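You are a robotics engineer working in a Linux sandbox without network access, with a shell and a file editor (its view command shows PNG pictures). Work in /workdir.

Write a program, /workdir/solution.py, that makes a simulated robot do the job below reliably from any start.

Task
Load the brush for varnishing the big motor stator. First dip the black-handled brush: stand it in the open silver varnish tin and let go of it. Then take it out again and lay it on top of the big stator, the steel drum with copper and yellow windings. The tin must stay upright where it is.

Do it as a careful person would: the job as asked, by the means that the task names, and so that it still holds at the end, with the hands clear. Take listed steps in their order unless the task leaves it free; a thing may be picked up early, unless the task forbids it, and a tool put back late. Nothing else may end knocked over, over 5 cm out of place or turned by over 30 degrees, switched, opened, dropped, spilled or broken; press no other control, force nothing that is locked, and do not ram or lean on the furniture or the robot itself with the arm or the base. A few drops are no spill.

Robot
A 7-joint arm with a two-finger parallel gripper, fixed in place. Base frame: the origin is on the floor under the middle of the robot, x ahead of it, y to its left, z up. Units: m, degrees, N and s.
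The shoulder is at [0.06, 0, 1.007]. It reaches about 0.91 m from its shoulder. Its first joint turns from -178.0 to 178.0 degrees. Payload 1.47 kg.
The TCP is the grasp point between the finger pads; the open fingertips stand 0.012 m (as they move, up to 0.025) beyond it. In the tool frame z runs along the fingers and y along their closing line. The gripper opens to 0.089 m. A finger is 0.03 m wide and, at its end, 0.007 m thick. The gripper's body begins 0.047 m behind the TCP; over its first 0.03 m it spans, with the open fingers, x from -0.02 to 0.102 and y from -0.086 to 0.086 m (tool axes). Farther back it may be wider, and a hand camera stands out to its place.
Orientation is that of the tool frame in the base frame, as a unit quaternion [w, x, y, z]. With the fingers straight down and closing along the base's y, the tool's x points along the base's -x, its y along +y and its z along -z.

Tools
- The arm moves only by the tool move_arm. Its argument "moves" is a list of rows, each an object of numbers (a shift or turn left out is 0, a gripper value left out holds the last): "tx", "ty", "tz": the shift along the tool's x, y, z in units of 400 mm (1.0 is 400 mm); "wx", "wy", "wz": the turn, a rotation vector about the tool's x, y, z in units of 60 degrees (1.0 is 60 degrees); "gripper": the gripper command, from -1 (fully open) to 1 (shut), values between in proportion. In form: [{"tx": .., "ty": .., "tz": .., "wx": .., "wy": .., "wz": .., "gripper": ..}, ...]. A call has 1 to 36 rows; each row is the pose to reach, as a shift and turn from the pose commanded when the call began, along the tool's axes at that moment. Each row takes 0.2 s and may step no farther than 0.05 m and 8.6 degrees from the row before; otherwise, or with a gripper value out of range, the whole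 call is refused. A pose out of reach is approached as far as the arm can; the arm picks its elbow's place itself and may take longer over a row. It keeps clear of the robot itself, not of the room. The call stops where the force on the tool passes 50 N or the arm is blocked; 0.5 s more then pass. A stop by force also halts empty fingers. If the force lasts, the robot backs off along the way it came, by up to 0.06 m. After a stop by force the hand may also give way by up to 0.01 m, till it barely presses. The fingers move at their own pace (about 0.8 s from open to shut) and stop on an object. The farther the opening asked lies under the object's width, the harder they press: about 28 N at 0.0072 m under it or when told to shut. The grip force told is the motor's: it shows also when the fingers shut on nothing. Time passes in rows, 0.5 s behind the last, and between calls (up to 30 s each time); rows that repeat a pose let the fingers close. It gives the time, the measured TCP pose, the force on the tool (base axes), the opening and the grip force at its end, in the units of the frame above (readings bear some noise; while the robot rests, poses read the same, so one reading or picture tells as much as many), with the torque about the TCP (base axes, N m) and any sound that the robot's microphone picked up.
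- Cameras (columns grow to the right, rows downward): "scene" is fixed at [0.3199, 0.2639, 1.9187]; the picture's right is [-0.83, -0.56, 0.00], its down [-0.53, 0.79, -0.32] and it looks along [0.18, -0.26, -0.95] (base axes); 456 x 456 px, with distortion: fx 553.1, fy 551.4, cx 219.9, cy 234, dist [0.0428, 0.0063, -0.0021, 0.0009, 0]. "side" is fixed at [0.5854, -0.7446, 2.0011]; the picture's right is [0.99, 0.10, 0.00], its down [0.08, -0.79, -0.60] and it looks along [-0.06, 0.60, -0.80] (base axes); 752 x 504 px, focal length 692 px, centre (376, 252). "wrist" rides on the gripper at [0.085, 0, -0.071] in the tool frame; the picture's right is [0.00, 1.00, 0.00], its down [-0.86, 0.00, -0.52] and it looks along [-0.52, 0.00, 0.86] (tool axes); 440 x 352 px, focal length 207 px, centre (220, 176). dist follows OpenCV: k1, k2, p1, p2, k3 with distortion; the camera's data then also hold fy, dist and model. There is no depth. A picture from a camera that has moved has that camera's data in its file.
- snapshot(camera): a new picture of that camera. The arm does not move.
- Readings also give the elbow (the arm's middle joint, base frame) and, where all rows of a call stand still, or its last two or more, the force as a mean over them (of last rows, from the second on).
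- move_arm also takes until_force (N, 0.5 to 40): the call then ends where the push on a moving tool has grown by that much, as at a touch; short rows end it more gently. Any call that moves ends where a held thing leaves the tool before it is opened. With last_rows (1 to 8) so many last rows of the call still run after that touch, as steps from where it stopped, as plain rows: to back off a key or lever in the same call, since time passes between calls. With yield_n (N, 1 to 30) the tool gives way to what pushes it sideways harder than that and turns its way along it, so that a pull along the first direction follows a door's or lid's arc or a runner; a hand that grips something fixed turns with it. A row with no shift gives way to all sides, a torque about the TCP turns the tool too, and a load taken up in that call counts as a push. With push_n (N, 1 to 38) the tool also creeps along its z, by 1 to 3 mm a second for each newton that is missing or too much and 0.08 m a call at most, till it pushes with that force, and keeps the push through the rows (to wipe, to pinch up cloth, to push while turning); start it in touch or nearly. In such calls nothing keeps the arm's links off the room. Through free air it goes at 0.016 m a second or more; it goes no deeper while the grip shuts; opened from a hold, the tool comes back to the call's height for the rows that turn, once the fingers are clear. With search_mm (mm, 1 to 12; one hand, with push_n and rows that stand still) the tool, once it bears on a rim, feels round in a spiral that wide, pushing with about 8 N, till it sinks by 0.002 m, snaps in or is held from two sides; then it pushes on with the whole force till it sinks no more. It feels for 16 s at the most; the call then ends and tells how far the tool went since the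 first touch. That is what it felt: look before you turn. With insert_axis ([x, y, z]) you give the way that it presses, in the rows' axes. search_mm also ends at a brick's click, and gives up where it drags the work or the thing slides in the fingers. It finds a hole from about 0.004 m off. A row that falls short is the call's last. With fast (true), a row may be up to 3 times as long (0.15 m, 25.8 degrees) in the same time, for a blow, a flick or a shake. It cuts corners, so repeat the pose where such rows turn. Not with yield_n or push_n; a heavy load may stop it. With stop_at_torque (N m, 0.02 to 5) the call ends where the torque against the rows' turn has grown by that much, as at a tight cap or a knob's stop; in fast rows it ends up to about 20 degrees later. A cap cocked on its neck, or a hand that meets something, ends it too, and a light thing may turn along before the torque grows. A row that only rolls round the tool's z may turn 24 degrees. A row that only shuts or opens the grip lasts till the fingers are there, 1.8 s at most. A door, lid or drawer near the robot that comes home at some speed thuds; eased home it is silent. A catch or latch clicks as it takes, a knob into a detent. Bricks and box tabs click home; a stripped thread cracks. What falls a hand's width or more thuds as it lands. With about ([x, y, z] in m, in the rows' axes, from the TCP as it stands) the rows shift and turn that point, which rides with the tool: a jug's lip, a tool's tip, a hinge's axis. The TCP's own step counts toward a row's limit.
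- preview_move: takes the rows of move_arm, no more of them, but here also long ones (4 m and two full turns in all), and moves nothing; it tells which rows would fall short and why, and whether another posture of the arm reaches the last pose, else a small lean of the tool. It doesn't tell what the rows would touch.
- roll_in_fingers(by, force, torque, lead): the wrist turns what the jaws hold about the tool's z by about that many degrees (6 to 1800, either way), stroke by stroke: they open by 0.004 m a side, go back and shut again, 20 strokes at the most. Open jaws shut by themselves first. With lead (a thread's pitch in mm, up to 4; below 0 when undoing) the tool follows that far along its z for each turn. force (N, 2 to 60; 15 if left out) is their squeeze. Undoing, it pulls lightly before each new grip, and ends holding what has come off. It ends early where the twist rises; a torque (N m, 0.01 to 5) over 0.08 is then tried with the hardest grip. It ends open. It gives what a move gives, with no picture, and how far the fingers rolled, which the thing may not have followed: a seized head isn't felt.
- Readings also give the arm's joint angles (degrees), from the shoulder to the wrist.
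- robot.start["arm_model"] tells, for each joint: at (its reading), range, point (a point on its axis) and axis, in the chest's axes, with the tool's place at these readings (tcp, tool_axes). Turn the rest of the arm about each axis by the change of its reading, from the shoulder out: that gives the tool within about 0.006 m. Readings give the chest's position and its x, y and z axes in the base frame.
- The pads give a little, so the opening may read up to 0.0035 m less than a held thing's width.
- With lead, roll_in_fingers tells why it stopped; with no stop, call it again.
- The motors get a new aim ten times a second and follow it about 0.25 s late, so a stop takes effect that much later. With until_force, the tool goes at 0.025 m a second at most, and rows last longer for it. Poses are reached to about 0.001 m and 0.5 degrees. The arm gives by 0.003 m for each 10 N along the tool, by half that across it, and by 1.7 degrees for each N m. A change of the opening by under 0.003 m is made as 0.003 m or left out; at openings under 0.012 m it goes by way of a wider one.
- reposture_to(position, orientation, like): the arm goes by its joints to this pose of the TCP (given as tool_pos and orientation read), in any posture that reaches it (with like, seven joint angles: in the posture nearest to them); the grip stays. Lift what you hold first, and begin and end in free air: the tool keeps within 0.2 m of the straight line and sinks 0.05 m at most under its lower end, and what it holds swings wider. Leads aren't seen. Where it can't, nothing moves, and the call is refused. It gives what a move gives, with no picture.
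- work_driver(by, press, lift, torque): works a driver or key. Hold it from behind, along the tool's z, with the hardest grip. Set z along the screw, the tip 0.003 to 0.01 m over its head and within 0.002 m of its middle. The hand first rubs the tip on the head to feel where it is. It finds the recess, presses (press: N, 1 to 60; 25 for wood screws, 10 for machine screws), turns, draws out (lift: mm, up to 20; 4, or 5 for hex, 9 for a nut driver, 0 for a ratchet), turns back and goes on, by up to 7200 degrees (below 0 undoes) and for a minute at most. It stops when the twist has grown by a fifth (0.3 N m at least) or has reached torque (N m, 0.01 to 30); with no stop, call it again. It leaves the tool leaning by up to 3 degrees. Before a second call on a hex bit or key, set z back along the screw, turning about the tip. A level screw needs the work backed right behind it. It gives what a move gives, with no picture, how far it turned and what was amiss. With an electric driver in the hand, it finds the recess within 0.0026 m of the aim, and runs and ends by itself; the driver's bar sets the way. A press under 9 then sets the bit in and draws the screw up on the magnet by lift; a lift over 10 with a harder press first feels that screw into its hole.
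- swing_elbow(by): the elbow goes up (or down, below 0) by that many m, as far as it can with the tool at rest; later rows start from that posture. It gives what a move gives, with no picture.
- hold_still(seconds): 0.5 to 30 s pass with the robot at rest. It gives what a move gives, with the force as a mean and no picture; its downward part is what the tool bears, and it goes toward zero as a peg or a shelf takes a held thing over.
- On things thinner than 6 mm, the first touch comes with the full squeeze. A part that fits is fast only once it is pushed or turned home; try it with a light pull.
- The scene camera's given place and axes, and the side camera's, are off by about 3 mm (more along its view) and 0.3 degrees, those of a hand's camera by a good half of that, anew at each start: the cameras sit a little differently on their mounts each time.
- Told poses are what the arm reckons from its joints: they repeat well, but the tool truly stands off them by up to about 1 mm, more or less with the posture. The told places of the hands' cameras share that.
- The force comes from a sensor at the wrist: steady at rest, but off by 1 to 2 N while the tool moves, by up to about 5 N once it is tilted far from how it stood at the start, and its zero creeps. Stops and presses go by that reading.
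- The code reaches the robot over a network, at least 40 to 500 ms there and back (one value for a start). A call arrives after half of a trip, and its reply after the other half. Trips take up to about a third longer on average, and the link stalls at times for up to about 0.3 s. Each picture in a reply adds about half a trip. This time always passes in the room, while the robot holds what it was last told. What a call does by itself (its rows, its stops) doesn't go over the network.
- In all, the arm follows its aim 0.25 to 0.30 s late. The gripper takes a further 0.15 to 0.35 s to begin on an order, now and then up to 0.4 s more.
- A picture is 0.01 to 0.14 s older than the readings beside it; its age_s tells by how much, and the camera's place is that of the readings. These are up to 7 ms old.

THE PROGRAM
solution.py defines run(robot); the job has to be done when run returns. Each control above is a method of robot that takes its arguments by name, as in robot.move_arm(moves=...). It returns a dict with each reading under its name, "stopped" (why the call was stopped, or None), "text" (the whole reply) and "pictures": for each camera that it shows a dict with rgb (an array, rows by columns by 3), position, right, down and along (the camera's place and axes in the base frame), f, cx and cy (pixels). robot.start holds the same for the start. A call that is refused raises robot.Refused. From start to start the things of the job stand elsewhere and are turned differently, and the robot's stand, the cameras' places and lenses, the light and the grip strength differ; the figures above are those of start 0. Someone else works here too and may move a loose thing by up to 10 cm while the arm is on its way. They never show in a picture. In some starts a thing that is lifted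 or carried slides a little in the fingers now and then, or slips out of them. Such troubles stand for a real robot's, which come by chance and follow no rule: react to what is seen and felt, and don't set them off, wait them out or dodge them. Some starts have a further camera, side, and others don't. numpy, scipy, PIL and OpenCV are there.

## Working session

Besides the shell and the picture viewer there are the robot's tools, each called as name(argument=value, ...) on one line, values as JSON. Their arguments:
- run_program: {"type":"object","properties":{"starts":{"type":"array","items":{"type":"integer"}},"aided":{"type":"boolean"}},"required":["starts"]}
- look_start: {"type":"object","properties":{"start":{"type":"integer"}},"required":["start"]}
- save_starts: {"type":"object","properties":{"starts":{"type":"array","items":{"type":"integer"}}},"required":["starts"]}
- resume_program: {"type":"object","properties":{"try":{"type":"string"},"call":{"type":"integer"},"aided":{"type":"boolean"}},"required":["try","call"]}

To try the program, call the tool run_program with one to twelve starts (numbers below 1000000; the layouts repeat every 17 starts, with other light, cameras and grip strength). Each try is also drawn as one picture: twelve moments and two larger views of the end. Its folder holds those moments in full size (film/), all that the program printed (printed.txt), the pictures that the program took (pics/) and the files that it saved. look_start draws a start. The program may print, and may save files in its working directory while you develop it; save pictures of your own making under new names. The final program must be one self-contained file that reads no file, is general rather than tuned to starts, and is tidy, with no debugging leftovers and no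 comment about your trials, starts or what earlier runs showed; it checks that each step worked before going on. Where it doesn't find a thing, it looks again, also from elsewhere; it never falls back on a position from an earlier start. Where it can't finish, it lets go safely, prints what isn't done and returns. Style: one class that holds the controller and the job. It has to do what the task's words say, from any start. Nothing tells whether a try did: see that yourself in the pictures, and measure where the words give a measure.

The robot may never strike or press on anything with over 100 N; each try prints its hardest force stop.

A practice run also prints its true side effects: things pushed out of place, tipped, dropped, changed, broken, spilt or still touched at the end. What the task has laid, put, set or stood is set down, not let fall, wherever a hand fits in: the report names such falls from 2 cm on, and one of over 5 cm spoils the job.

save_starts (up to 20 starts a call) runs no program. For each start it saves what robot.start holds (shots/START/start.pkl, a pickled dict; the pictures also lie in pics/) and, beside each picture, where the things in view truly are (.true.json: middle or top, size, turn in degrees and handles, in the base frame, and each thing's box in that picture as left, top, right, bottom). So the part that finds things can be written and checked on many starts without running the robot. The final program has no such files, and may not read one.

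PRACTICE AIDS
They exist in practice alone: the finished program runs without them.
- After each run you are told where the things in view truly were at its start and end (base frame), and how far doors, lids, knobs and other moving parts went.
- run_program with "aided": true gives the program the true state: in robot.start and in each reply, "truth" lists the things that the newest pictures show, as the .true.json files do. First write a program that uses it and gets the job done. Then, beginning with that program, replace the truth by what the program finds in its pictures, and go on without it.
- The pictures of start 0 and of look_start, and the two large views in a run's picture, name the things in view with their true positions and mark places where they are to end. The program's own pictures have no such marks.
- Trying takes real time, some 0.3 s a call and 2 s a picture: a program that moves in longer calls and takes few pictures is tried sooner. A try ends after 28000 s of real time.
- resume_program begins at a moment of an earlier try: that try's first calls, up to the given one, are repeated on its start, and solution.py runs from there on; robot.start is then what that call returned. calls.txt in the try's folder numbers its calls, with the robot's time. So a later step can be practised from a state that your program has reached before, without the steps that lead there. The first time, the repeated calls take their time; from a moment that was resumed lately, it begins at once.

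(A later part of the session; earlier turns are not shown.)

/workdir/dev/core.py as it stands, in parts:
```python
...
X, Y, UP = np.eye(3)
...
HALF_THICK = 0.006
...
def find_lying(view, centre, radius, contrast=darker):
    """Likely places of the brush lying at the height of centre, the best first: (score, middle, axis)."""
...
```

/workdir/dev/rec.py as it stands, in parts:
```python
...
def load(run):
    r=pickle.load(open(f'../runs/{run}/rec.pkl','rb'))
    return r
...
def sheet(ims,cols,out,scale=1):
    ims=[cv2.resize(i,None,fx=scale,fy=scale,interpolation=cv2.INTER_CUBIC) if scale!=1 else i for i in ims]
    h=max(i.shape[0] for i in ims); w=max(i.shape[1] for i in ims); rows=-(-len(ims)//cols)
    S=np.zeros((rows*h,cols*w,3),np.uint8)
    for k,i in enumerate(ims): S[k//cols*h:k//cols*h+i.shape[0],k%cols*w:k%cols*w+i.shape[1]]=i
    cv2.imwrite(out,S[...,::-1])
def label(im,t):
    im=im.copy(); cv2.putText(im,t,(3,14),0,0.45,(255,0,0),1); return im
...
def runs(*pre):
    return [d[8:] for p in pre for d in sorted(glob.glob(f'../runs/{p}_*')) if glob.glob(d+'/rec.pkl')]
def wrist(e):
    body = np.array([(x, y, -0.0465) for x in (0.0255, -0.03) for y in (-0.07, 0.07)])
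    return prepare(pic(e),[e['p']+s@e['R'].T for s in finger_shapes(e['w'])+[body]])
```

```bash
cd /workdir/dev; python ls.py 014; cut -c1-235 ../runs/014_start106/log.txt | grep -v "travel move" | cut -c1-200
```

```text
014_start106 t98.8 ez1.12 hold[-59   0  10]; hold[-58   0  15]; Done
014_start111 t84.7 ez1.22 hold[-51   0  18]; hold[-58   1  15]; Done
014_start115 t94.7 ez1.26 hold[-53   1  19]; hold[-57   0  15]; Done
014_start117 t94.1 ez1.17 hold[-50  -1  20]; hold[-57   0  16]; Done
0  start t 0.0 p [0.41  0.094 1.174] tilt 0 w 0.0889 ez 1.26 j7 -137 | brush [0.678 0.319 0.856] y-176.0 t4 rel [-268.  225.  318.]
CWD /workdir/runs/014_start106 ['.link', 'solution.py', 'printed.txt', 'pics']
      find_round: stator_score [0.44  0.498 1.034] 0.90
      find_round: tin_score [0.1717 0.3327 0.98  ] 0.63
      find_lying: 0.49 [0.681 0.314 0.856] -176 ; 0.14 [0.993 0.284 0.856] -174
      find_lying: 0.16 [0.525 0.59  1.04 ] -158 ; 0.15 [0.358 0.512 1.04 ] -53
      find_lying: 0.05 [0.159 0.305 0.986] 28 ; 0.04 [0.146 0.297 0.986] -139
4 fetch_brush/hover_over/travel swing t 5.7 p [0.41  0.094 1.174] tilt 0 w 0.0889 ez 1.30 j7 -159 | brush [0.678 0.319 0.856] y-176.0 t4 rel [-269.  224.  317.] {'out of reach, approached as far as th
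      find_lying: 0.58 [0.68  0.319 0.856] -176 ; 0.21 [0.668 0.318 0.856] -176
10 fetch_brush/hover_over move_ t 17.8 p [0.733 0.321 0.922] tilt 14 w 0.0422 ez 1.14 j7 18 | brush [0.678 0.319 0.856] y-176.0 t4 rel [-69.  -1.  50.]
      find_lying: 0.44 [0.682 0.319 0.856] -176 ; 0.08 [0.704 0.321 0.856] 5
12 fetch_brush/pick_up move_ t 20.0 p [0.734 0.323 0.898] tilt 12 w 0.0422 ez 1.12 j7 18 | brush [0.678 0.319 0.856] y-176.0 t4 rel [-64.  -0.  30.]
13 fetch_brush/pick_up/feel move_ t 22.0 p [0.734 0.322 0.877] tilt 12 w 0.0422 ez 1.12 j7 18 | brush [0.678 0.319 0.856] y-176.0 t4 rel [-60.  -0.   8.] STOP stopped in row 3: the force on the tool c
14 fetch_brush/pick_up move_ t 23.8 p [0.733 0.324 0.877] tilt 12 w 0.0422 ez 1.12 j7 18 | brush [0.678 0.319 0.856] y-176.0 t4 rel [-58.   1.   9.]
15 fetch_brush/pick_up move_ t 24.7 p [0.734 0.323 0.878] tilt 12 w 0.0422 ez 1.12 j7 18 | brush [0.678 0.319 0.856] y-176.0 t4 rel [-60.   0.  10.]
16 fetch_brush/pick_up move_ t 26.8 p [0.734 0.323 0.878] tilt 12 w 0.0201 ez 1.12 j7 18 | brush [0.678 0.319 0.856] y-176.0 t4 rel [-60.  -0.  10.]
17 fetch_brush/pick_up move_ t 27.7 p [0.734 0.323 0.878] tilt 12 w 0.0201 ez 1.12 j7 18 | brush [0.678 0.319 0.856] y-176.0 t4 rel [-60.  -0.  10.]
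18 fetch_brush/pick_up move_ t 28.8 p [0.735 0.322 0.908] tilt 13 w 0.0201 ez 1.13 j7 18 | brush [0.679 0.319 0.886] y-176.0 t4 rel [-59.  -0.  10.] est [-56.   0.  11.] -11.8
      find_pitch: -2.5 False
      find_pitch: -3.5 False
      find_pitch: -2.5 False
      find_pitch: -3.2 False
      find_round: tin_score [0.1706 0.337  0.98  ] 0.60
      find_pitch: -3.2 False
      find_pitch: -4.8 False
32 stand_in_tin move_ t 46.0 p [0.203 0.32  1.166] tilt 82 w 0.0198 ez 1.30 j7 124 | brush [0.204 0.32  1.106] y151.0 t71 rel [-59.  -1.  10.] est [-56.   0.  11.] -11.8
      find_round: tin_score [0.1699 0.3351 0.98  ] 0.28
      find_round: tin_score [0.2944 0.2252 0.98  ] 0.07
35 stand_in_tin/feel move_ t 53.5 p [0.182 0.331 1.026] tilt 82 w 0.0198 ez 1.28 j7 144 | brush [0.184 0.331 0.966] y151.0 t71 rel [-59.  -1.   9.] est [-56.   0.  11.] -11.8 STOP stopped in row 16: t
36 stand_in_tin move_ t 54.4 p [0.182 0.331 1.027] tilt 82 w 0.0198 ez 1.28 j7 144 | brush [0.184 0.331 0.967] y151.0 t71 rel [-59.  -1.  10.] est [-56.   0.  11.] -11.8
      find_round: tin_score [0.168  0.3302 0.98  ] 0.14
      find_round: tin_score [0.2003 0.3109 0.98  ] 0.09
39 stand_in_tin move_ t 56.7 p [0.182 0.331 1.027] tilt 82 w 0.0426 ez 1.28 j7 144 | brush [0.184 0.33  0.959] y149.0 t63 rel [-67.   0.  11.]
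40 stand_in_tin move_ t 57.8 p [0.13  0.359 1.036] tilt 82 w 0.0426 ez 1.27 j7 146 | brush [0.184 0.33  0.959] y149.0 t63 rel [-67.  -0.  71.]
      find_round: tin_score [0.1715 0.3373 0.98  ] 0.57
      find_round: tin_score [0.1714 0.3362 0.98  ] 0.49
      find_standing: 0.80 [0.1838 0.3293 0.9603] [-0.3996  0.2337 -0.8864]
47 fetch_brush/take_from_tin move_ t 68.0 p [0.164 0.341 1.035] tilt 62 w 0.0426 ez 1.30 j7 139 | brush [0.184 0.33  0.959] y149.0 t63 rel [-57.  -1.  56.]
48 fetch_brush/take_from_tin/feel move_ t 70.3 p [0.195 0.323 1.017] tilt 62 w 0.0426 ez 1.30 j7 138 | brush [0.184 0.33  0.959] y149.0 t63 rel [-58.  -0.  15.]
49 fetch_brush/take_from_tin move_ t 71.8 p [0.195 0.323 1.017] tilt 62 w 0.0201 ez 1.30 j7 138 | brush [0.184 0.33  0.959] y149.0 t63 rel [-58.  -0.  15.]
50 fetch_brush/take_from_tin move_ t 72.8 p [0.195 0.323 1.017] tilt 62 w 0.0201 ez 1.30 j7 138 | brush [0.184 0.33  0.959] y149.0 t63 rel [-58.  -0.  15.]
51 draw_out move_ t 75.5 p [0.23  0.302 1.16 ] tilt 62 w 0.0201 ez 1.30 j7 118 | brush [0.218 0.309 1.102] y149.0 t63 rel [-58.   0.  15.] est [-57.   0.  15.] 0.0
      find_pitch: -0.2 False
      find_pitch: 3.0 True
      find_pitch: 2.8 True
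      find_round: stator_score [0.4446 0.4992 1.034 ] 0.68
      find_pitch: 2.5 True
61 lay_on_stator move_ t 86.1 p [0.459 0.434 1.084] tilt 3 w 0.0201 ez 1.25 j7 124 | brush [0.447 0.49  1.071] y103.0 t2 rel [-57.  -0.  16.] est [-56.   0.  17.] 3.0
62 lay_on_stator/feel move_ t 88.2 p [0.459 0.433 1.06 ] tilt 3 w 0.0201 ez 1.26 j7 124 | brush [0.447 0.49  1.047] y103.0 t2 rel [-57.  -0.  15.] est [-56.   0.  17.] 3.0 STOP stopped in row 4: the f
63 lay_on_stator move_ t 89.2 p [0.459 0.433 1.06 ] tilt 3 w 0.0201 ez 1.26 j7 124 | brush [0.447 0.49  1.047] y103.0 t2 rel [-57.  -1.  16.] est [-56.   0.  17.] 3.0
64 lay_on_stator move_ t 90.7 p [0.46  0.433 1.06 ] tilt 3 w 0.0414 ez 1.26 j7 124 | brush [0.448 0.489 1.04 ] y103.0 t4 rel [-56.  -1.  23.]
65 lay_on_stator move_ t 92.0 p [0.459 0.433 1.1  ] tilt 3 w 0.0414 ez 1.25 j7 124 | brush [0.448 0.489 1.04 ] y103.0 t4 rel [-54.  -1.  63.]
      find_round: stator_score [0.4433 0.5006 1.034 ] 0.69
      find_lying: 0.28 [0.447 0.49  1.04 ] 103 ; 0.18 [0.491 0.455 1.04 ] -159
      find_round: stator_score [0.4427 0.5037 1.034 ] 0.70
      find_lying: 0.87 [0.446 0.488 1.04 ] 103 ; 0.40 [0.444 0.499 1.04 ] 103
PRINT Done: the brush was stood in the tin and now lies on the stator.
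```

```bash
cd /workdir/dev; python -c "
from rec import *
ims=[]
for run in runs('014'):
  for e in load(run):
    if e['name']=='snapshot' and e['stack'][:1]==['lies_on_stator']:
        v=wrist(e); im=v['rgb'].copy(); m=np.isnan(v['channels'][...,0]); im[m]=im[m]//2+np.array([60,0,0],np.uint8)
        f=find_lying(v,e['stator']+HALF_THICK*UP,0.06,differs)
        ims.append(label(im,run+' %.2f'%f[0][0])[40:,80:360])
sheet(ims,5,'c1.png',1.1)
"
```

```text
(no output)
```

View /workdir/dev/c1.png

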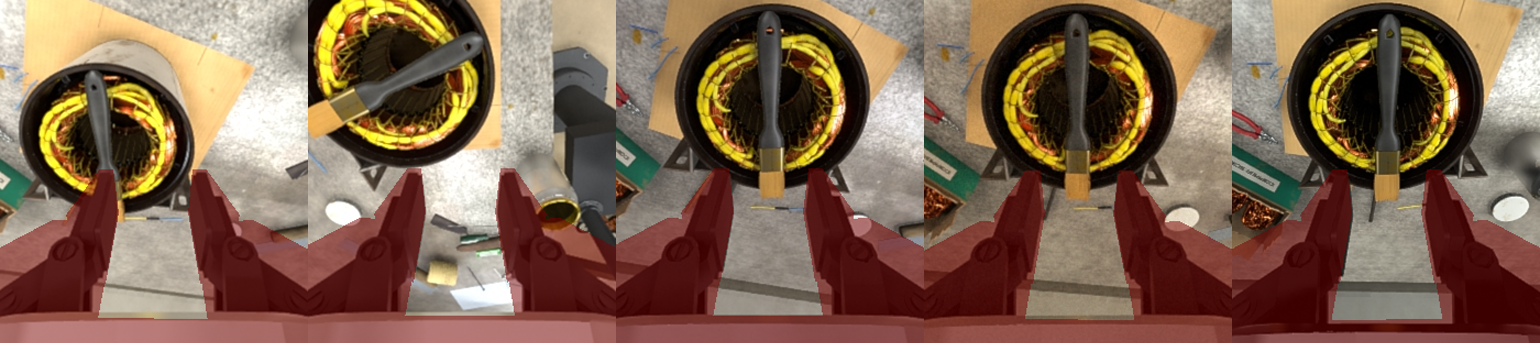

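```bash
cd /workdir/dev && cat build.sh && cat head.py
```

```text
cd /workdir/dev; cat head.py job.py > core.py; cat core.py tail.py $1 > ../solution.py; python -c "import ast;ast.parse(open('../solution.py').read())"
"""Stand the varnish brush in the open tin, let go, then lay it on top of the big stator.

The brush is pinched at the end of its handle with the fingertips. With that grip it lies level
under a hand that points down, and stands in the tin under a hand that is tipped forward.
Things are found by laying their known shapes over the pictures; heights are settled by touch.
"""
import cv2
import numpy as np
from scipy.spatial.transform import Rotation

X, Y, UP = np.eye(3)

# The workplace (m). Heights of things count from the bench top.
BENCH = 0.85
TIN_HEIGHT, TIN_FLOOR, TIN_RIM, TIN_BODY = 0.130, 0.004, 0.0355, 0.0435
STATOR_HEIGHT, STATOR_DRUM = 0.184, 0.095

# The brush: stations along it, from the middle of its stiff part toward the bristles, and its half widths.
END, GRIP, BALANCE, SEAM, FERRULE, TIP = -0.0755, -0.051, 0.01, 0.046, 0.06, 0.1165
HALF_THICK = 0.006
PROFILE = np.array([(END, 0.001), (-0.0715, 0.005), (-0.0675, 0.0075), (-0.06, 0.0094), (-0.048, 0.0099),
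                    (-0.03, 0.0088), (-0.01, 0.007), (0.01, 0.0058), (0.021, 0.0056), (0.0275, 0.0078),
                    (0.035, 0.011), (SEAM, 0.0125), (TIP, 0.0135)])

# The robot.
SHOULDER = np.array([0.06, 0.0, 1.007])
WRIST_BACK, WRIST_ASIDE, WRIST_REACH = 0.247, 0.076, 0.635
FULL_OPENING, OPENING, FINGERTIP = 0.089, 0.042, 0.025
SKYLINE = BENCH + STATOR_HEIGHT + 0.03
TIN_TWIST, STATOR_TWIST, TIN_LEAN = np.radians([100, 130, 20])


# ---------------------------------------------------------------- geometry

def norm(v):
    return np.linalg.norm(v, axis=-1)


def unit(v):
    return v / norm(v)[..., None]


def wrap(angle):
    return (angle + np.pi) % (2 * np.pi) - np.pi


def heading(angle):
    return np.stack([np.cos(angle), np.sin(angle), np.zeros_like(angle)], -1)


def azimuth(v):
    return np.arctan2(v[1], v[0])


def bearing(point):
    return azimuth(point - SHOULDER)


def apart(a, b):
    return norm((a - b)[..., :2])


def at_height(point, z):
    return np.array([point[0], point[1], z])


def lattice(*ticks):
    return np.stack(np.meshgrid(*ticks), -1).reshape(-1, len(ticks))


def turn(vector):
    return Rotation.from_rotvec(vector).as_matrix()


def turn_of(matrix):
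    return Rotation.from_matrix(matrix).as_rotvec()


def attitude(angle, tilt=0.0):
    """Tool axes with the camera side toward the azimuth angle and the fingers tipped that way from straight down."""
    x = np.cos(tilt) * heading(angle) + np.sin(tilt) * UP
    z = np.sin(tilt) * heading(angle) - np.cos(tilt) * UP
    return np.c_[x, np.cross(z, x), z]


def swing_and_twist(axes):
    """Splits tool axes into a tipping (rotation vector) and the azimuth of the upright hand before it."""
    about = np.cross(-UP, axes[:, 2])
    swing = about / max(norm(about), 1e-9) * np.arctan2(norm(about), -axes[2, 2])
    return swing, azimuth(turn(-swing) @ axes[:, 0])


def stretch(point, axes):
    """The least distance from the shoulder to the wrist for this tool pose."""
    arm = point - WRIST_BACK * axes[:, 2] - SHOULDER
    along = arm @ axes[:, 2]
    return np.hypot(along, norm(arm - along * axes[:, 2]) - WRIST_ASIDE)


def within_reach(point, axes):
    """The axes, tipped outward as far as it takes for the arm to reach the point."""
    about = np.cross(heading(bearing(point)), UP)
    for angle in np.radians(np.arange(60)):
        tipped = turn(about * angle) @ axes
        if stretch(point, tipped) <= WRIST_REACH:
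            break
    return tipped


def finger_shapes(opening):
    """Corner points of the pads and the knuckles of both fingers, in the tool frame."""
    tip = 0.0253 - 0.0133 * (opening / FULL_OPENING) ** 3
    pad = ((0, 0.0005), (0.007, 0.0005), (0, -0.04), (0.014, -0.03))
    knuckle = ((0.001, -0.035), (0.018, -0.034), (0.044, -0.058), (0.046, -0.068), (0.001, -0.06))
    return [np.array([(x, side * (opening / 2 + y), tip + z) for x in (-half, half) for y, z in outline])
            for side in (-1, 1) for half, outline in ((0.0155, pad), (0.017, knuckle))]


def hand_points(opening):
    """Points of the fingers, the body, the camera and the wrist, in the tool frame."""
    fingers = [(shape[:, None] + shape).reshape(-1, 3) / 2 for shape in finger_shapes(opening)]
    body = lattice(np.linspace(-0.035, 0.035, 5), np.linspace(-0.06, 0.06, 7), np.linspace(-0.05, -0.17, 5))
    camera = lattice([0.06, 0.085, 0.105], [-0.022, 0, 0.022], [-0.047, -0.095])
    socket = lattice([-0.065], [-0.022, 0, 0.022], [-0.08, -0.13])
    wrist = [0.05 * heading(a) + z * UP for a in np.arange(8) * np.pi / 4 for z in (-0.18, -0.22, -0.26)]
    return np.concatenate(fingers + [body, camera, socket, wrist])


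def gap_to_can(points, top, radius):
    """The least distance from the points to an upright cylinder with the given middle of its top."""
    out, over = apart(points, top) - radius, points[:, 2] - top[2]
    return np.where((out > 0) & (over > 0), np.hypot(out, over), np.maximum(out, over)).min()


# ---------------------------------------------------------------- pictures

def pixels(view, points):
    rays = (points - view["position"]).astype(np.float32)
    x, y, z = np.moveaxis(rays @ np.array([view["right"], view["down"], view["along"]], np.float32).T, -1, 0)
    x, y = x / np.maximum(z, 1e-3), y / np.maximum(z, 1e-3)
    if view.get("dist") is not None:
        k1, k2, p1, p2, k3 = map(float, view["dist"][:5])
        r = np.minimum(x * x + y * y, 1.0)
        gain = 1 + r * (k1 + r * (k2 + r * k3))
        x, y = x * gain + 2 * p1 * x * y + p2 * (r + 2 * x * x), y * gain + p1 * (r + 2 * y * y) + 2 * p2 * x * y
    return np.stack([view["cx"] - 0.5 + view["f"] * x, view["cy"] - 0.5 + view.get("fy", view["f"]) * y], -1)


def prepare(picture, hidden=()):
    """Adds three channels: log brightness, yellowness and redness. They are NaN behind the hidden shapes."""
    rgb = cv2.GaussianBlur(picture["rgb"].astype(np.float32), (0, 0), 0.6)
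    r, g, b = cv2.split(rgb)
    level = rgb.mean(2) + 12
    channels = cv2.merge([np.log(level), (np.minimum(r, g) - b) / level, (r - g) / level])
    mask = np.zeros(level.shape, np.uint8)
    for shape in hidden:
        cv2.fillConvexPoly(mask, cv2.convexHull(pixels(picture, shape).round().astype(np.int32)), 1)
    channels[mask > 0] = np.nan
    return dict(picture, channels=channels)


def sample(view, points):
    """The channels where the points appear; NaN where they are out of sight."""
    where = pixels(view, points).astype(np.float32).reshape(-1, points.shape[-2], 2)
    parts = [cv2.remap(view["channels"], where[i:i + 30000], None, cv2.INTER_LINEAR, borderValue=(np.nan,) * 3)
             for i in range(0, len(where), 30000)]
    return np.concatenate(parts).reshape(points.shape)


def pixel_size(view, point):
    return norm(view["position"] - point) / view["f"]


def ramp(x, low, high):
    return np.clip((np.nan_to_num(x, nan=low) - low) / (high - low), 0, 1)


def grid(centre, radius, step):
    ticks = np.arange(-radius, radius + step / 2, step)
    x, y = np.meshgrid(ticks, ticks)
    return centre + np.stack([x, y, 0 * x], -1)


def climb(score, start, steps, rounds, span=2):
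    """Searches ever finer lattices round start; gives the best parameters and their score."""
    best, steps = np.array(start, float), np.array(steps, float)
    moves = lattice(*[np.arange(-span, span + 1)] * len(best))
    for _ in range(rounds):
        tried = best + moves * steps
        values = score(tried)
        best, steps = tried[values.argmax()], steps * 0.6
    return best, values.max()


def rings(view, centres, radii):
    """The channels on level circles, indexed by channel, centre, radius and angle."""
    offsets = np.array(radii)[:, None, None] * heading(np.arange(32) * np.pi / 16)
    return np.moveaxis(sample(view, centres[:, None, None] + offsets), -1, 0)


def stator_score(view, centres):
    """A bright yellow ring between a dark bore and a dark drum."""
    light, yellow, _ = rings(view, centres, [0.025, 0.058, 0.064, 0.070, 0.084])
    winding = ramp(yellow[:, 1:4], 0.35, 0.8) * ramp(light[:, 1:4] - light[:, 4:], 0.3, 1.2)
    bore = ramp(light[:, 1:4].max(1) - light[:, 0], 0.3, 1.2)
    return (winding.max(1) + winding.mean(1)).mean(1) * (1 + bore.mean(1)) / 4


def tin_score(view, centres):
    """A thin, varnish-stained rim round a dark mouth."""
    light, yellow, _ = rings(view, centres, [0.012, 0.026, TIN_RIM, 0.043])
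    mouth = ramp(light[:, 2] - np.maximum(light[:, 0], light[:, 1]), 0.2, 1.2)
    rim = ramp(yellow[:, 2] - np.maximum(yellow[:, 3], 0.1), 0.0, 0.6)
    return (mouth * (0.25 + 0.75 * rim)).mean(1)


def find_round(score, view, centre, radius, step):
    """The best place for a round top at the height of centre, and its score."""
    centres = grid(centre, radius, step).reshape(1, -1, 3).swapaxes(0, 1)
    centres = centres[np.isfinite(sample(view, centres)[..., 0])]
    if not len(centres):
        return centre, 0.0
    start = centres[score(view, centres).argmax()]
    shift, value = climb(lambda p: score(view, start + p @ [X, Y]), [0, 0], [step / 2] * 2, 5)
    return start + shift @ [X, Y], value


def brush_cues(view, middle, axis, across, gap, step, upto=TIP):
    """Channel pairs (within, without) across the edges of the brush, for n poses given as n by 3 arrays.

    They are the flanks of the handle, its round end, its seam with the ferrule and the flanks of the head.
    """
    middle, axis, across = (a[:, None] for a in np.broadcast_arrays(middle, axis, across))
    sight = unit(view["position"] - middle)
    side, normal = unit(np.cross(axis, sight)), np.cross(axis, across)
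    wide, thick = (across * side).sum(-1), (normal * side).sum(-1)
    slant = gap / np.maximum(norm(np.cross(axis, sight)), 0.3)[..., None]

    def pair(within, without):
        return sample(view, within), sample(view, without)

    def flanks(stations):
        half = np.hypot(np.interp(stations, *PROFILE.T) * wide, 0.9 * HALF_THICK * thick)[..., None]
        spine = middle + stations[:, None] * axis
        return pair(*(np.stack([spine + off * side, spine - off * side], 1)
                      for off in (np.maximum(half - gap, 0.3 * half), half + gap)))

    cap = np.array([[-0.7], [0.0], [0.7]])
    outward = np.sin(cap) * side - np.cos(cap) * axis
    rim = middle + (END + 0.0075) * axis + 0.007 * outward
    step_out = gap * np.sin(cap) * side - slant * np.cos(cap) * axis
    face = middle + 0.9 * HALF_THICK * normal * np.sign((normal * sight).sum(-1, keepdims=True))
    seam = face + SEAM * axis + np.array([[-0.006], [0.0], [0.006]]) * across
    return (flanks(np.arange(END + 0.005, min(upto, SEAM - 0.002), step)), pair(rim - step_out, rim + step_out),
            pair(seam - slant * axis, seam + slant * axis), flanks(np.arange(SEAM + 0.005, TIP - 0.005, 2 * step)))


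def darker(within, without):
    return np.tanh((without[..., 0] - within[..., 0]) / 0.6).clip(-0.3, 1)


def differs(within, without):
    return np.tanh(np.abs(without - within) @ np.array([1, 1.5, 1.5], np.float32) / 0.8)


def grey(channels):
    return 1 - ramp(np.abs(channels[..., 1:] - 0.02).sum(-1), 0.2, 0.5)


def brass_begins(handle, ferrule):
    return np.tanh((ferrule[..., 1] - handle[..., 1]) / 0.3).clip(0, 1) * grey(handle)


def pale_head(within, without):
    return ramp(within[..., 1], 0.08, 0.25) * differs(within, without)


def lying_score(view, places, height, gap, step, contrast):
    """From 0 to 1, how well the picture shows the brush lying flat at places (x, y, azimuth of the bristles)."""
    middle, angle = np.c_[places[:, :2], np.full(len(places), height)], places[:, 2]
    handle, end, seam, head = brush_cues(view, middle, heading(angle), heading(angle + np.pi / 2), gap, step)
    sides = np.nan_to_num(contrast(*handle) * grey(handle[0]))
    outline = 0.4 * (sides.min(1) + sides.mean(1)).mean(1) + 0.2 * np.nan_to_num(differs(*end)).mean(1)
    return outline * (0.1 + 0.45 * np.nan_to_num(brass_begins(*seam)).mean(1)
                      + 0.45 * np.nan_to_num(pale_head(*head)).mean((1, 2)))


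def find_lying(view, centre, radius, contrast=darker):
    """Likely places of the brush lying at the height of centre, the best first: (score, middle, axis)."""
    height, spots = centre[2], grid(centre, radius, 0.003)
    channels = sample(view, spots)
    light = np.nan_to_num(channels[..., 0])
    ridge = cv2.morphologyEx(light, cv2.MORPH_BLACKHAT, np.ones((9, 9), np.uint8))
    rank = ridge if contrast is darker else grey(channels)
    keep = (light > 0) & (rank > 0.25) & (np.indices(light.shape).sum(0) % 2 == 0)
    spots = spots[keep][np.argsort(-rank[keep])[:4000]]
    if not len(spots):
        return []

    def score(gap, step):
        return lambda places: lying_score(view, places, height, gap, step, contrast)

    tried = [np.c_[spots[:, :2], np.full(len(spots), angle)] for angle in np.radians(np.arange(0, 360, 6))]
    tried, values = np.concatenate(tried), np.concatenate([score(0.004, 0.014)(places) for places in tried])
    found = []
    for _ in range(5):
        place = tried[values.argmax()]
        values[(apart(tried, place) < 0.03) & (np.cos(tried[:, 2] - place[2]) > 0.9)] = -1
        fine = max(0.0012, 1.3 * pixel_size(view, at_height(place, height)))
        place, _ = climb(score(0.003, 0.006), place, [0.003, 0.003, 0.03], 3, span=3)
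        place, _ = climb(score(fine, 0.003), place, [0.001, 0.001, 0.01], 4)
        found.append((score(max(0.003, fine), 0.004)(place[None])[0], at_height(place, height), heading(place[2])))
    return sorted(found, key=lambda candidate: -candidate[0])


def standing_pose(tin, places):
    """Middle, axis and cross direction of a brush that stands on the tin's floor.

    A place is x and y of the axis at the mouth and at the floor, from the tin's middle, and the roll.
    """
    mouth = tin + places[:, :2] @ [X, Y]
    tip = tin + places[:, 2:4] @ [X, Y] - (TIN_HEIGHT - TIN_FLOOR - 0.003) * UP
    axis = unit(tip - mouth)
    level = heading(places[:, 4])
    return tip - TIP * axis, axis, unit(level - axis * (level * axis).sum(-1, keepdims=True))


def find_standing(views, tin):
    """The brush standing in the tin, from pictures taken from different sides: (score, middle, axis)."""
    def score(gap):
        def of(places):
            total = 0.0
            for view in views:
                handle, end = brush_cues(view, *standing_pose(tin, places), gap, 0.004, upto=-0.022)[:2]
                sides = np.nan_to_num(darker(*handle) * grey(handle[0]))
                total += 0.35 * (sides.min(1) + sides.mean(1)).mean(1) + 0.3 * np.nan_to_num(darker(*end)).mean(1)
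            off_rim = np.abs(norm(places[:, :2]) - 0.025) / 0.01
            through_wall = np.maximum(norm(places[:, 2:4]) - 0.038, 0) / 0.004
            return total / len(views) - 0.05 * (off_rim ** 2 + through_wall ** 2)
        return of

    lean, foot, aside = lattice(np.radians(np.arange(0, 360, 4)), [0.036, 0.024, 0.012, 0], [-0.8, -0.4, 0, 0.4, 0.8]).T
    tried = np.c_[0.025 * heading(lean)[:, :2], -foot[:, None] * heading(lean + aside)[:, :2], lean + np.pi / 2]
    place = tried[score(0.003)(tried).argmax()]
    place, _ = climb(score(0.002), place, [0.001, 0.001, 0.004, 0.004, 0.6], 2)
    place, _ = climb(score(0.0012), place, [0.0005, 0.0005, 0.002, 0.002, 0.2], 3)
    middle, axis, _ = standing_pose(tin, place[None])
    return score(0.003)(place[None])[0], middle[0], axis[0]


def held_pose(grips):
    """Middle and axis of the brush in the tool frame.

    A grip is x and z of the handle's grip station and the pitch by which the brush turns from -x toward z.
    """
    grips = np.asarray(grips)
    axis = np.sin(grips[..., 2:]) * UP - np.cos(grips[..., 2:]) * X
    return grips[..., :1] * X + grips[..., 1:2] * UP - GRIP * axis, axis


def find_pitch(view, point, axes, grip):
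    """The pitch of the held brush, told by where its handle gives way to brass, and whether that is in sight.

    If it is hidden behind the gripper's body, the pitch given is the least that would have shown it.
    """
    pitches = np.radians(np.arange(35, -30, -0.25))
    middle, axis = held_pose(np.c_[np.tile(grip[:2], (len(pitches), 1)), pitches])
    seams = (middle + SEAM * axis - HALF_THICK * np.cross(Y, axis))[:, None] + np.outer([-0.002, 0, 0.002], Y)
    yellow = sample(view, point + seams @ axes.T)[..., 1].mean(1)
    yellow = yellow[np.isfinite(yellow)] - np.median(yellow[:20])
    brass = np.convolve(yellow > 0.1, np.ones(6), "valid") == 6
    return (pitches[brass.argmax()], True) if brass.any() else (pitches[len(brass)], False)
```

```bash
cd /workdir/dev && cat job.py
```

```text
# ---------------------------------------------------------------- the controller and the job

class BrushJob:
    class Trouble(Exception):
        """A step did not work out; the job looks again and goes on from what it finds."""

    def __init__(self, robot):
        self.robot = robot
        self.read(robot.start)
        self.opening = OPENING
        self.fixed_cameras = [name for name in robot.start["pictures"] if name != "wrist"]
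        self.tin = self.stator = None   # the middles of their tops
        self.home = None                # middle and axis of the brush where it lay with room round it
        self.last_seen = None           # where the brush last was
        self.grip = None                # how it sits in the fingers, while it is held
        self.good_grip = False          # whether that grip is fit to stand it in the tin
        self.put = None                 # where it has just been set down on purpose
        self.dipped = False

    # ---- moving

    def read(self, reply):
        w, x, y, z = reply["orientation"]
        self.reading, self.point, self.width = reply, np.array(reply["tool_pos"]), reply["gripper_width"]
        self.axes = Rotation.from_quat([x, y, z, w]).as_matrix()

    def send(self, poses, **options):
        """One call of the arm through the poses. Tells whether it ended at a touch that was asked for."""
        rows = []
        for point, axes in poses:
            shift, spin = self.axes.T @ (point - self.point) / 0.4, np.degrees(turn_of(self.axes.T @ axes)) / 60
            rows.append(dict(zip(("tx", "ty", "tz", "wx", "wy", "wz"), map(float, (*shift, *spin))),
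                             gripper=1 - 2 * self.opening / FULL_OPENING))
        self.read(self.robot.move_arm(moves=rows, **options))
        if self.grip is not None:
            self.last_seen = self.brush_at(BALANCE)
            if self.width < 0.004:
                self.grip, self.opening = None, OPENING
                raise self.Trouble("the brush slipped out of the fingers")
        stopped = self.reading["stopped"]
        if stopped and not ("until_force" in options and "as was asked" in stopped):
            raise self.Trouble(stopped)
        return bool(stopped)

    def rows_to(self, point, axes, step, start=None):
        origin, first = start or (self.point, self.axes)
        spin = turn_of(first.T @ axes)
        count = int(max(norm(point - origin) / step, np.degrees(norm(spin)) / 7)) + 1
        return [(origin + (point - origin) * k, first @ turn(spin * k)) for k in np.arange(1, count + 1) / count]

    def off_by(self, point, axes):
        """How far the tool is from the pose, a turn counting by its arc at 0.1 m."""
        return max(norm(point - self.point), 0.1 * norm(turn_of(self.axes.T @ axes)))

    def move(self, point, axes, step=0.035):
        """A short, straight move that has to arrive."""
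        for _ in range(3):
            self.send(self.rows_to(point, axes, step)[:20])
            if self.off_by(point, axes) < 0.002:
                return
        if self.off_by(point, axes) > 0.006:
            raise self.Trouble("the arm fell short of its aim")

    def rise(self, height):
        point = self.point + height * UP
        self.move(point, within_reach(point, self.axes), step=0.02)

    def feel(self, point, axes, force):
        """Goes slowly toward the point and tells whether something was touched on the way."""
        return self.send(self.rows_to(point, axes, 0.01)[:36], until_force=force)

    def set_fingers(self, opening):
        self.opening = opening
        self.send([(self.point, self.axes)])

    def keep_elbow_up(self):
        roll = np.radians(self.reading["joint angles"][6])
        wrist = self.point + self.axes @ [-WRIST_ASIDE * np.cos(roll), WRIST_ASIDE * np.sin(roll), -WRIST_BACK]
        line = unit(wrist - SHOULDER)
        sideways = unit(np.cross(line, np.array(self.reading["elbow"]) - SHOULDER))
        if sideways @ unit(np.cross(line, UP)) < np.cos(np.radians(22)):
            self.read(self.robot.swing_elbow(by=0.3))

    def route(self, point, axes):
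        """Poses from here to the given one, with hand and brush over the skyline and the wrist not wound up."""
        outline = hand_points(self.width)
        if self.grip is not None:
            middle, axis = held_pose(self.grip)
            outline = np.vstack([outline, middle + END * axis, middle + TIP * axis])
        (swing0, twist0), (swing1, twist1) = swing_and_twist(self.axes), swing_and_twist(axes)
        roll = np.radians(self.reading["joint angles"][6])
        twist0, twist1 = wrap(twist0 - bearing(self.point) + roll) - roll, wrap(twist1 - bearing(point))
        sweep = bearing(point) - bearing(self.point)
        radius0, radius1 = apart(self.point, SHOULDER), apart(point, SHOULDER)
        count = int(max(np.hypot(sweep * max(radius0, radius1), radius1 - radius0) / 0.03,
                        np.degrees(abs(twist1 - twist0 + sweep) + norm(swing1 - swing0)) / 6)) + 1
        poses = []
        for k in np.arange(count + 1) / count:
            angle = bearing(self.point) + k * sweep
            wanted = turn(swing0 + k * (swing1 - swing0)) @ attitude(angle + twist0 + k * (twist1 - twist0))
            here = at_height(SHOULDER + (radius0 + k * (radius1 - radius0)) * heading(angle),
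                             self.point[2] + k * (point[2] - self.point[2]))
            for _ in range(3):
                here[2] = max(here[2], SKYLINE - (outline @ within_reach(here, wanted)[2]).min())
            poses.append((here, within_reach(here, wanted)))
        return poses + [(point, within_reach(point, axes))]

    def travel(self, point, axes):
        """A move through free air, in short stretches with the elbow and the grip checked between them."""
        for _ in range(4):
            rows, end, grip = [], (self.point, self.axes), self.grip
            for pose in self.route(point, axes):
                rows += self.rows_to(*pose, 0.04, start=end)
                end = pose
            for first in range(0, len(rows), 9):
                if self.point[2] > BENCH + STATOR_HEIGHT:
                    self.keep_elbow_up()
                self.send(self.rows_to(*rows[first], 0.045) + rows[first + 1:first + 9])
                if grip is not None and abs(self.check_grip() - grip[2]) > 0.15:
                    break
            else:
                if self.off_by(*end) > 0.002:
                    self.move(*end)
                return
        raise self.Trouble("the brush keeps turning in the fingers")

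    def approach(self, point, twist):
        """The azimuth of the hand's camera side over the point; it keeps the tipped hand away from the stator."""
        return bearing(point) - twist * np.sign(wrap(bearing(self.tin) - bearing(self.stator)))

    # ---- looking

    def look(self, camera="wrist"):
        picture = self.robot.snapshot(camera=camera)["pictures"][camera]
        if camera != "wrist":
            return prepare(picture)
        shapes = finger_shapes(self.width) + [lattice([0.0255, -0.03], [-0.07, 0.07], [-0.0465])]
        return prepare(picture, [self.point + shape @ self.axes.T for shape in shapes])

    def look_down_on(self, point, angle):
        radius = np.clip(apart(point, SHOULDER), 0.28, 0.56)
        above = at_height(SHOULDER + radius * heading(bearing(point)), max(point[2] + 0.14, SKYLINE + 0.05))
        self.travel(above, attitude(angle))
        return self.look()

    def views(self, near=None):
        """Ever more pictures of the bench: from the fixed cameras, then from all with the arm in other places."""
        yield from map(self.look, self.fixed_cameras)
        middle = 0.0 if self.stator is None else bearing(self.stator)
        angles = np.clip(middle + np.radians([-35, 35, 0, -70, 70]), -1.8, 1.8)
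        for post in ([] if near is None else [near]) + list(SHOULDER + 0.45 * heading(angles) + 0.05 * UP):
            yield self.look_down_on(post, bearing(post) - TIN_TWIST)
            yield from map(self.look, self.fixed_cameras)

    def search_round(self, name, score, height, least):
        for view in self.views():
            top, value = find_round(score, view, np.array([0.25, 0.0, BENCH + height]), 0.7, 0.005)
            if value > least:
                return top
        raise self.Trouble(f"the {name} is nowhere to be seen")

    def survey(self):
        if self.stator is None:
            self.stator = self.search_round("stator", stator_score, STATOR_HEIGHT, 0.4)
        if self.tin is None:
            self.tin = self.search_round("tin", tin_score, TIN_HEIGHT, 0.28)

    def spot_tin(self, view, beyond=0.0):
        """Takes the tin's place from the picture, if it shows it at least so far from the known one."""
        top, value = find_round(tin_score, view, self.tin, 0.13, 0.003)
        seen = value > 0.28 and apart(top, self.tin) >= beyond
        self.tin = top if seen else self.tin
        return seen

    def spot_stator(self, view):
        top, value = find_round(stator_score, view, self.stator, 0.13, 0.006)
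        self.stator = top if value > 0.35 else self.stator
        return value > 0.35

    def spot_lying(self, view, near=None):
        """Where the brush may lie on the bench, the stator or the tin, the best first: (score, middle, axis)."""
        centre, radius = (self.stator, 0.55) if near is None else (near, 0.15)
        found = [place for place in find_lying(view, at_height(centre, BENCH + HALF_THICK), radius)
                 if apart(place[1], self.stator) > STATOR_DRUM]
        for top, size, contrast in ((self.stator, STATOR_DRUM, differs), (self.tin, TIN_BODY, darker)):
            if apart(centre, top) < size + radius:
                found += [place for place in find_lying(view, top + HALF_THICK * UP, size + 0.02, contrast)
                          if apart(place[1] + BALANCE * place[2], top) < size]
        return sorted((place for place in found if place[0] > 0.25), key=lambda place: -place[0])

    def spot_standing(self):
        """Middle and axis of the brush if it stands in the tin, seen from two sides, else None."""
        angle, views = self.approach(self.tin, TIN_TWIST), []
        axes = attitude(angle, np.radians(35))
        for aside in (-0.06, 0.06):
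            self.travel(self.tin - 0.09 * heading(angle) + aside * axes[:, 1] + 0.13 * UP, axes)
            views.append(self.look())
            self.spot_tin(views[-1])
        value, middle, axis = find_standing(views, self.tin)
        return (middle, axis) if value > 0.4 else None

    def lies_on_stator(self):
        for twist in (STATOR_TWIST, STATOR_TWIST / 2):
            view = self.look_down_on(self.stator, self.approach(self.stator, twist))
            self.spot_stator(view)
            if any(value > 0.35 and apart(middle, self.stator) < 0.045
                   for value, middle, _ in find_lying(view, self.stator + HALF_THICK * UP, 0.06, differs)):
                return True
        return False

    # ---- holding the brush

    def brush_at(self, station):
        middle, axis = held_pose(self.grip)
        return self.point + self.axes @ (middle + station * axis)

    def hold_pose(self, station, place, angle, slope):
        """The tool pose that has a station of the held brush at the place.

        The handle points toward the azimuth angle and rises by slope.
        """
        middle, axis = held_pose(self.grip)
        axes = attitude(angle, slope - self.grip[2])
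        return place - axes @ (middle + station * axis), axes

    def check_grip(self):
        """Looks how far the brush has turned between the fingers; gives its pitch."""
        x, z, pitch = self.grip
        if self.good_grip and abs(pitch) < np.radians(33):
            seen, in_sight = find_pitch(self.look(), self.point, self.axes, self.grip)
            if in_sight and abs(seen - pitch) > np.radians(2.5):
                pitch = seen
            elif not in_sight and pitch > seen + np.radians(1.5):
                pitch = seen - np.radians(2)
            self.grip = np.array([x, z, pitch])
        return pitch

    def close_on(self, middle, axis):
        """Shuts the fingers on the brush at the given pose and checks that it stays put between them."""
        self.set_fingers(0.0)
        width = self.width
        self.set_fingers(0.0)
        if not 0.008 < self.width < 0.03 or abs(self.width - width) > 0.0006:
            self.set_fingers(OPENING)
            raise self.Trouble("the fingers got no firm hold of the brush")
        station, axis = self.axes.T @ (middle + GRIP * axis - self.point), self.axes.T @ axis
        self.grip = np.array([station[0], station[2], np.arctan2(axis[2], -axis[0])])
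        self.good_grip = abs(station[0]) < 0.02 and abs(self.grip[2]) < 2
        self.put = None

    def let_go(self, place):
        self.grip, self.put = None, place
        self.set_fingers(OPENING)

    def has_room(self, point, axes):
        outline = point + hand_points(OPENING) @ axes.T
        return min(gap_to_can(outline, self.stator, STATOR_DRUM), gap_to_can(outline, self.tin, TIN_BODY)) > 0.008

    def pinch_pose(self, middle, axis):
        """The most upright tool pose that pinches the lying brush within reach and clear of stator and tin.

        Where the usual grip at the end of the handle has no room, the hand is turned round or takes the ferrule.
        """
        tilts = np.radians(sorted(lattice(np.arange(-33, 34, 3), np.arange(-15, 16, 3)), key=lambda t: np.abs(t) @ [1, 2]))
        for station, facing in ((GRIP, -1), (GRIP, 1), (FERRULE, -1), (FERRULE, 1)):
            for pitch, roll in tilts:
                axes = turn(axis * roll) @ attitude(azimuth(facing * axis), pitch)
                point = middle + station * axis - axes @ [-0.025 * pitch, 0, FINGERTIP - 0.005]
                if stretch(point, axes) < WRIST_REACH + 0.005 and (middle[2] > BENCH + 0.05 or self.has_room(point, axes)):
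                    return point, axes
        return None

    def hover_over(self, middle, axis):
        """Comes down over the lying brush, looking at it afresh on the way. Gives its pose and that of the pinch."""
        pinch, close = self.pinch_pose(middle, axis), False
        for _ in range(8):
            if pinch is None:
                break
            point, axes = pinch
            if close:
                self.move(point + 0.045 * UP, within_reach(point + 0.045 * UP, axes))
            else:
                self.travel(point + 0.14 * UP, axes)
            found = self.spot_lying(self.look(), middle)
            if found:
                _, middle, axis = found[0]
                self.last_seen, pinch = middle, self.pinch_pose(middle, axis)
            elif not close:
                break
            steady = bool(found and pinch) and norm(pinch[0] - point) < 0.015 and norm(turn_of(pinch[1].T @ axes)) < 0.2
            if steady and close:
                return middle, axis, *pinch
            close = steady
        return None

    def pick_up(self, middle, axis, point, axes):
        """Lowers the fingertips astride the lying brush until they touch what it lies on, and lifts it."""
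        self.move(point + 0.02 * UP, axes)
        self.feel(point - 0.007 * UP, axes, 3)
        if self.point[2] > point[2] + 0.014:
            raise self.Trouble("the fingers met something beside the brush")
        self.move(at_height(point, max(self.point[2] + 0.0015, point[2] - 0.002)), axes)
        self.close_on(middle, axis)
        if self.home is None and self.good_grip and middle[2] < BENCH + 0.05:
            self.home = middle, axis
        self.rise(0.03)

    def take_from_tin(self, middle, axis):
        """Grips the handle that sticks out of the tin: across it if it leans the right way, else from behind."""
        station, y = middle + (GRIP - 0.005) * axis, unit(np.cross(-axis, UP))
        if abs(wrap(azimuth(-axis) - self.approach(self.tin, TIN_TWIST))) < np.radians(35):
            axes = np.c_[-axis, y, np.cross(-axis, y)]
        else:
            axes = min((np.c_[np.cross(side, axis), side, axis] for side in (y, -y)),
                       key=lambda a: abs(wrap(swing_and_twist(a)[1] - bearing(self.tin))))
        point, back = station - 0.015 * axes[:, 2], -axes[:, 2]
        self.travel(point + 0.06 * back, axes)
        self.move(point + 0.04 * back, axes)
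        try:
            if self.feel(point, axes, 3) and norm(point - self.point) > 0.004:
                raise self.Trouble("the fingers met something on their way to the handle")
            self.close_on(middle, axis)
        except self.Trouble:
            self.move(point + 0.06 * back, axes)
            raise

    def draw_out(self):
        """If the brush reaches into the tin, draws it out through the middle of the mouth."""
        tip = self.brush_at(TIP)
        if apart(tip, self.tin) < TIN_BODY + 0.01 and tip[2] < self.tin[2]:
            self.move(self.point + self.tin + 0.02 * UP - tip, self.axes, step=0.015)

    def lay(self, place, angle, start):
        """Lowers the brush level from the height start until it bears at the place; its handle points to angle."""
        slope = np.pi * (abs(self.grip[2]) > 2)

        def over(height):
            point, axes = self.hold_pose(BALANCE, place + height * UP, angle + slope, slope)
            return point, within_reach(point, axes)

        self.travel(*over(start))
        self.move(*over(start))
        if not self.feel(*over(-0.012), 2):
            raise self.Trouble("nothing was felt under the brush")
        early = self.brush_at(BALANCE)[2] - place[2]
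        if early > 0.02:
            self.grip = self.grip + [0, 0, np.arcsin(min(early / (TIP - GRIP), 1.0))] * (1 - slope / np.pi)
            self.rise(0.02)
            raise self.Trouble("the brush hangs lower than it should")
        self.rise(0.001)

    # ---- the steps

    def fetch_brush(self):
        """Finds the brush, wherever it is, and takes hold of it."""
        if self.last_seen is not None and apart(self.last_seen, self.tin) < 0.2:
            standing = self.spot_standing()
            if standing is not None:
                self.dipped = self.dipped or self.put == "tin"
                return self.take_from_tin(*standing)
        self.put, tried = None, []
        for view in self.views(self.last_seen):
            for _, middle, axis in self.spot_lying(view):
                if all(norm(middle - other) > 0.03 for other in tried):
                    tried.append(middle)
                    found = self.hover_over(middle, axis)
                    if found is not None:
                        return self.pick_up(*found)
        raise self.Trouble("the brush is nowhere to be seen within reach")

    def stand_in_tin(self):
        """Slides the brush aslant into the tin until its bristles touch the floor, and lets go."""
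        if not self.spot_tin(self.look_down_on(self.tin, self.approach(self.tin, TIN_TWIST))):
            self.tin = None
            raise self.Trouble("the tin is not where it was seen")
        angle, floor = self.approach(self.tin, TIN_TWIST), TIN_HEIGHT - TIN_FLOOR

        def tip_at(depth):
            place = self.tin - depth * UP - 0.026 * (depth + 0.02) / (floor + 0.02) * heading(angle)
            return self.hold_pose(TIP, place, angle, np.pi / 2 - TIN_LEAN)

        def check_tin():
            if any(self.spot_tin(self.look(camera), beyond=0.02) for camera in self.fixed_cameras):
                raise self.Trouble("the tin has been moved")

        self.travel(*tip_at(-0.02))
        self.keep_elbow_up()
        self.move(*tip_at(-0.02))
        check_tin()
        touched = self.feel(*tip_at(floor + 0.013), 2)
        self.rise(0.001)
        check_tin()
        if not touched or self.brush_at(TIP)[2] > BENCH + 0.035:
            self.good_grip = False
            raise self.Trouble("the bristles did not find the tin's floor")
        self.let_go("tin")
        self.move(self.point - 0.06 * self.axes[:, 2], self.axes)

    def lay_on_stator(self):
        """Lays the brush across the bore, so that handle and bristles rest on the windings."""
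        angle = self.approach(self.stator, STATOR_TWIST if abs(self.grip[2]) < 2 else STATOR_TWIST - np.pi)
        if not self.spot_stator(self.look_down_on(self.stator, self.approach(self.stator, STATOR_TWIST))):
            self.stator = None
            raise self.Trouble("the stator is not where it was seen")
        self.lay(self.stator + HALF_THICK * UP, angle, 0.03)
        self.let_go("stator")
        self.rise(0.04)

    def put_back(self):
        """Lays the brush on a free part of the bench."""
        middle, axis = self.home or self.free_place()
        self.lay(middle + BALANCE * axis, azimuth(-axis), SKYLINE - middle[2])
        self.let_go("bench")
        self.rise(0.04)

    def free_place(self):
        """Middle and axis for the brush on the bare strip of bench between the stator and the tin."""
        line = unit(at_height(self.tin - self.stator, 0.0))
        middle = (self.stator + STATOR_DRUM * line + self.tin - TIN_BODY * line) / 2
        axis = np.cross(line, UP)
        return at_height(middle, BENCH + HALF_THICK), axis * np.sign(axis @ (SHOULDER - middle))

    def step(self):
        """Does what is due next; tells whether the job is done."""
        self.survey()
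        if self.put == "stator" and self.lies_on_stator():
            return True
        if self.grip is None:
            self.fetch_brush()
        self.draw_out()
        if self.dipped and abs(np.sin(self.grip[2])) < np.sin(np.radians(42)):
            self.lay_on_stator()
        elif self.good_grip or np.radians(42) < self.grip[2] < 2:
            self.stand_in_tin()
        else:
            self.put_back()
        return False

    def give_up(self):
        """Sets the brush down if it is held, lifts the hand clear and says what is left undone."""
        try:
            if self.grip is not None:
                self.draw_out()
                self.put_back()
            self.rise(max(SKYLINE + 0.05 - self.point[2], 0.0))
        except (self.Trouble, self.robot.Refused) as trouble:
            print(f"Could not clear up: {trouble}.")
        print("Not done: the brush was not " + ("" if self.dipped else "stood in the tin, nor ") + "laid on the stator.")

    def run(self):
        for _ in range(14):
            try:
                if self.step():
                    print("Done: the brush was stood in the tin and now lies on the stator.")
                    return
            except (self.Trouble, self.robot.Refused) as trouble:
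                print(f"Trying again: {trouble}.")
        self.give_up()


def run(robot):
    BrushJob(robot).run()
```

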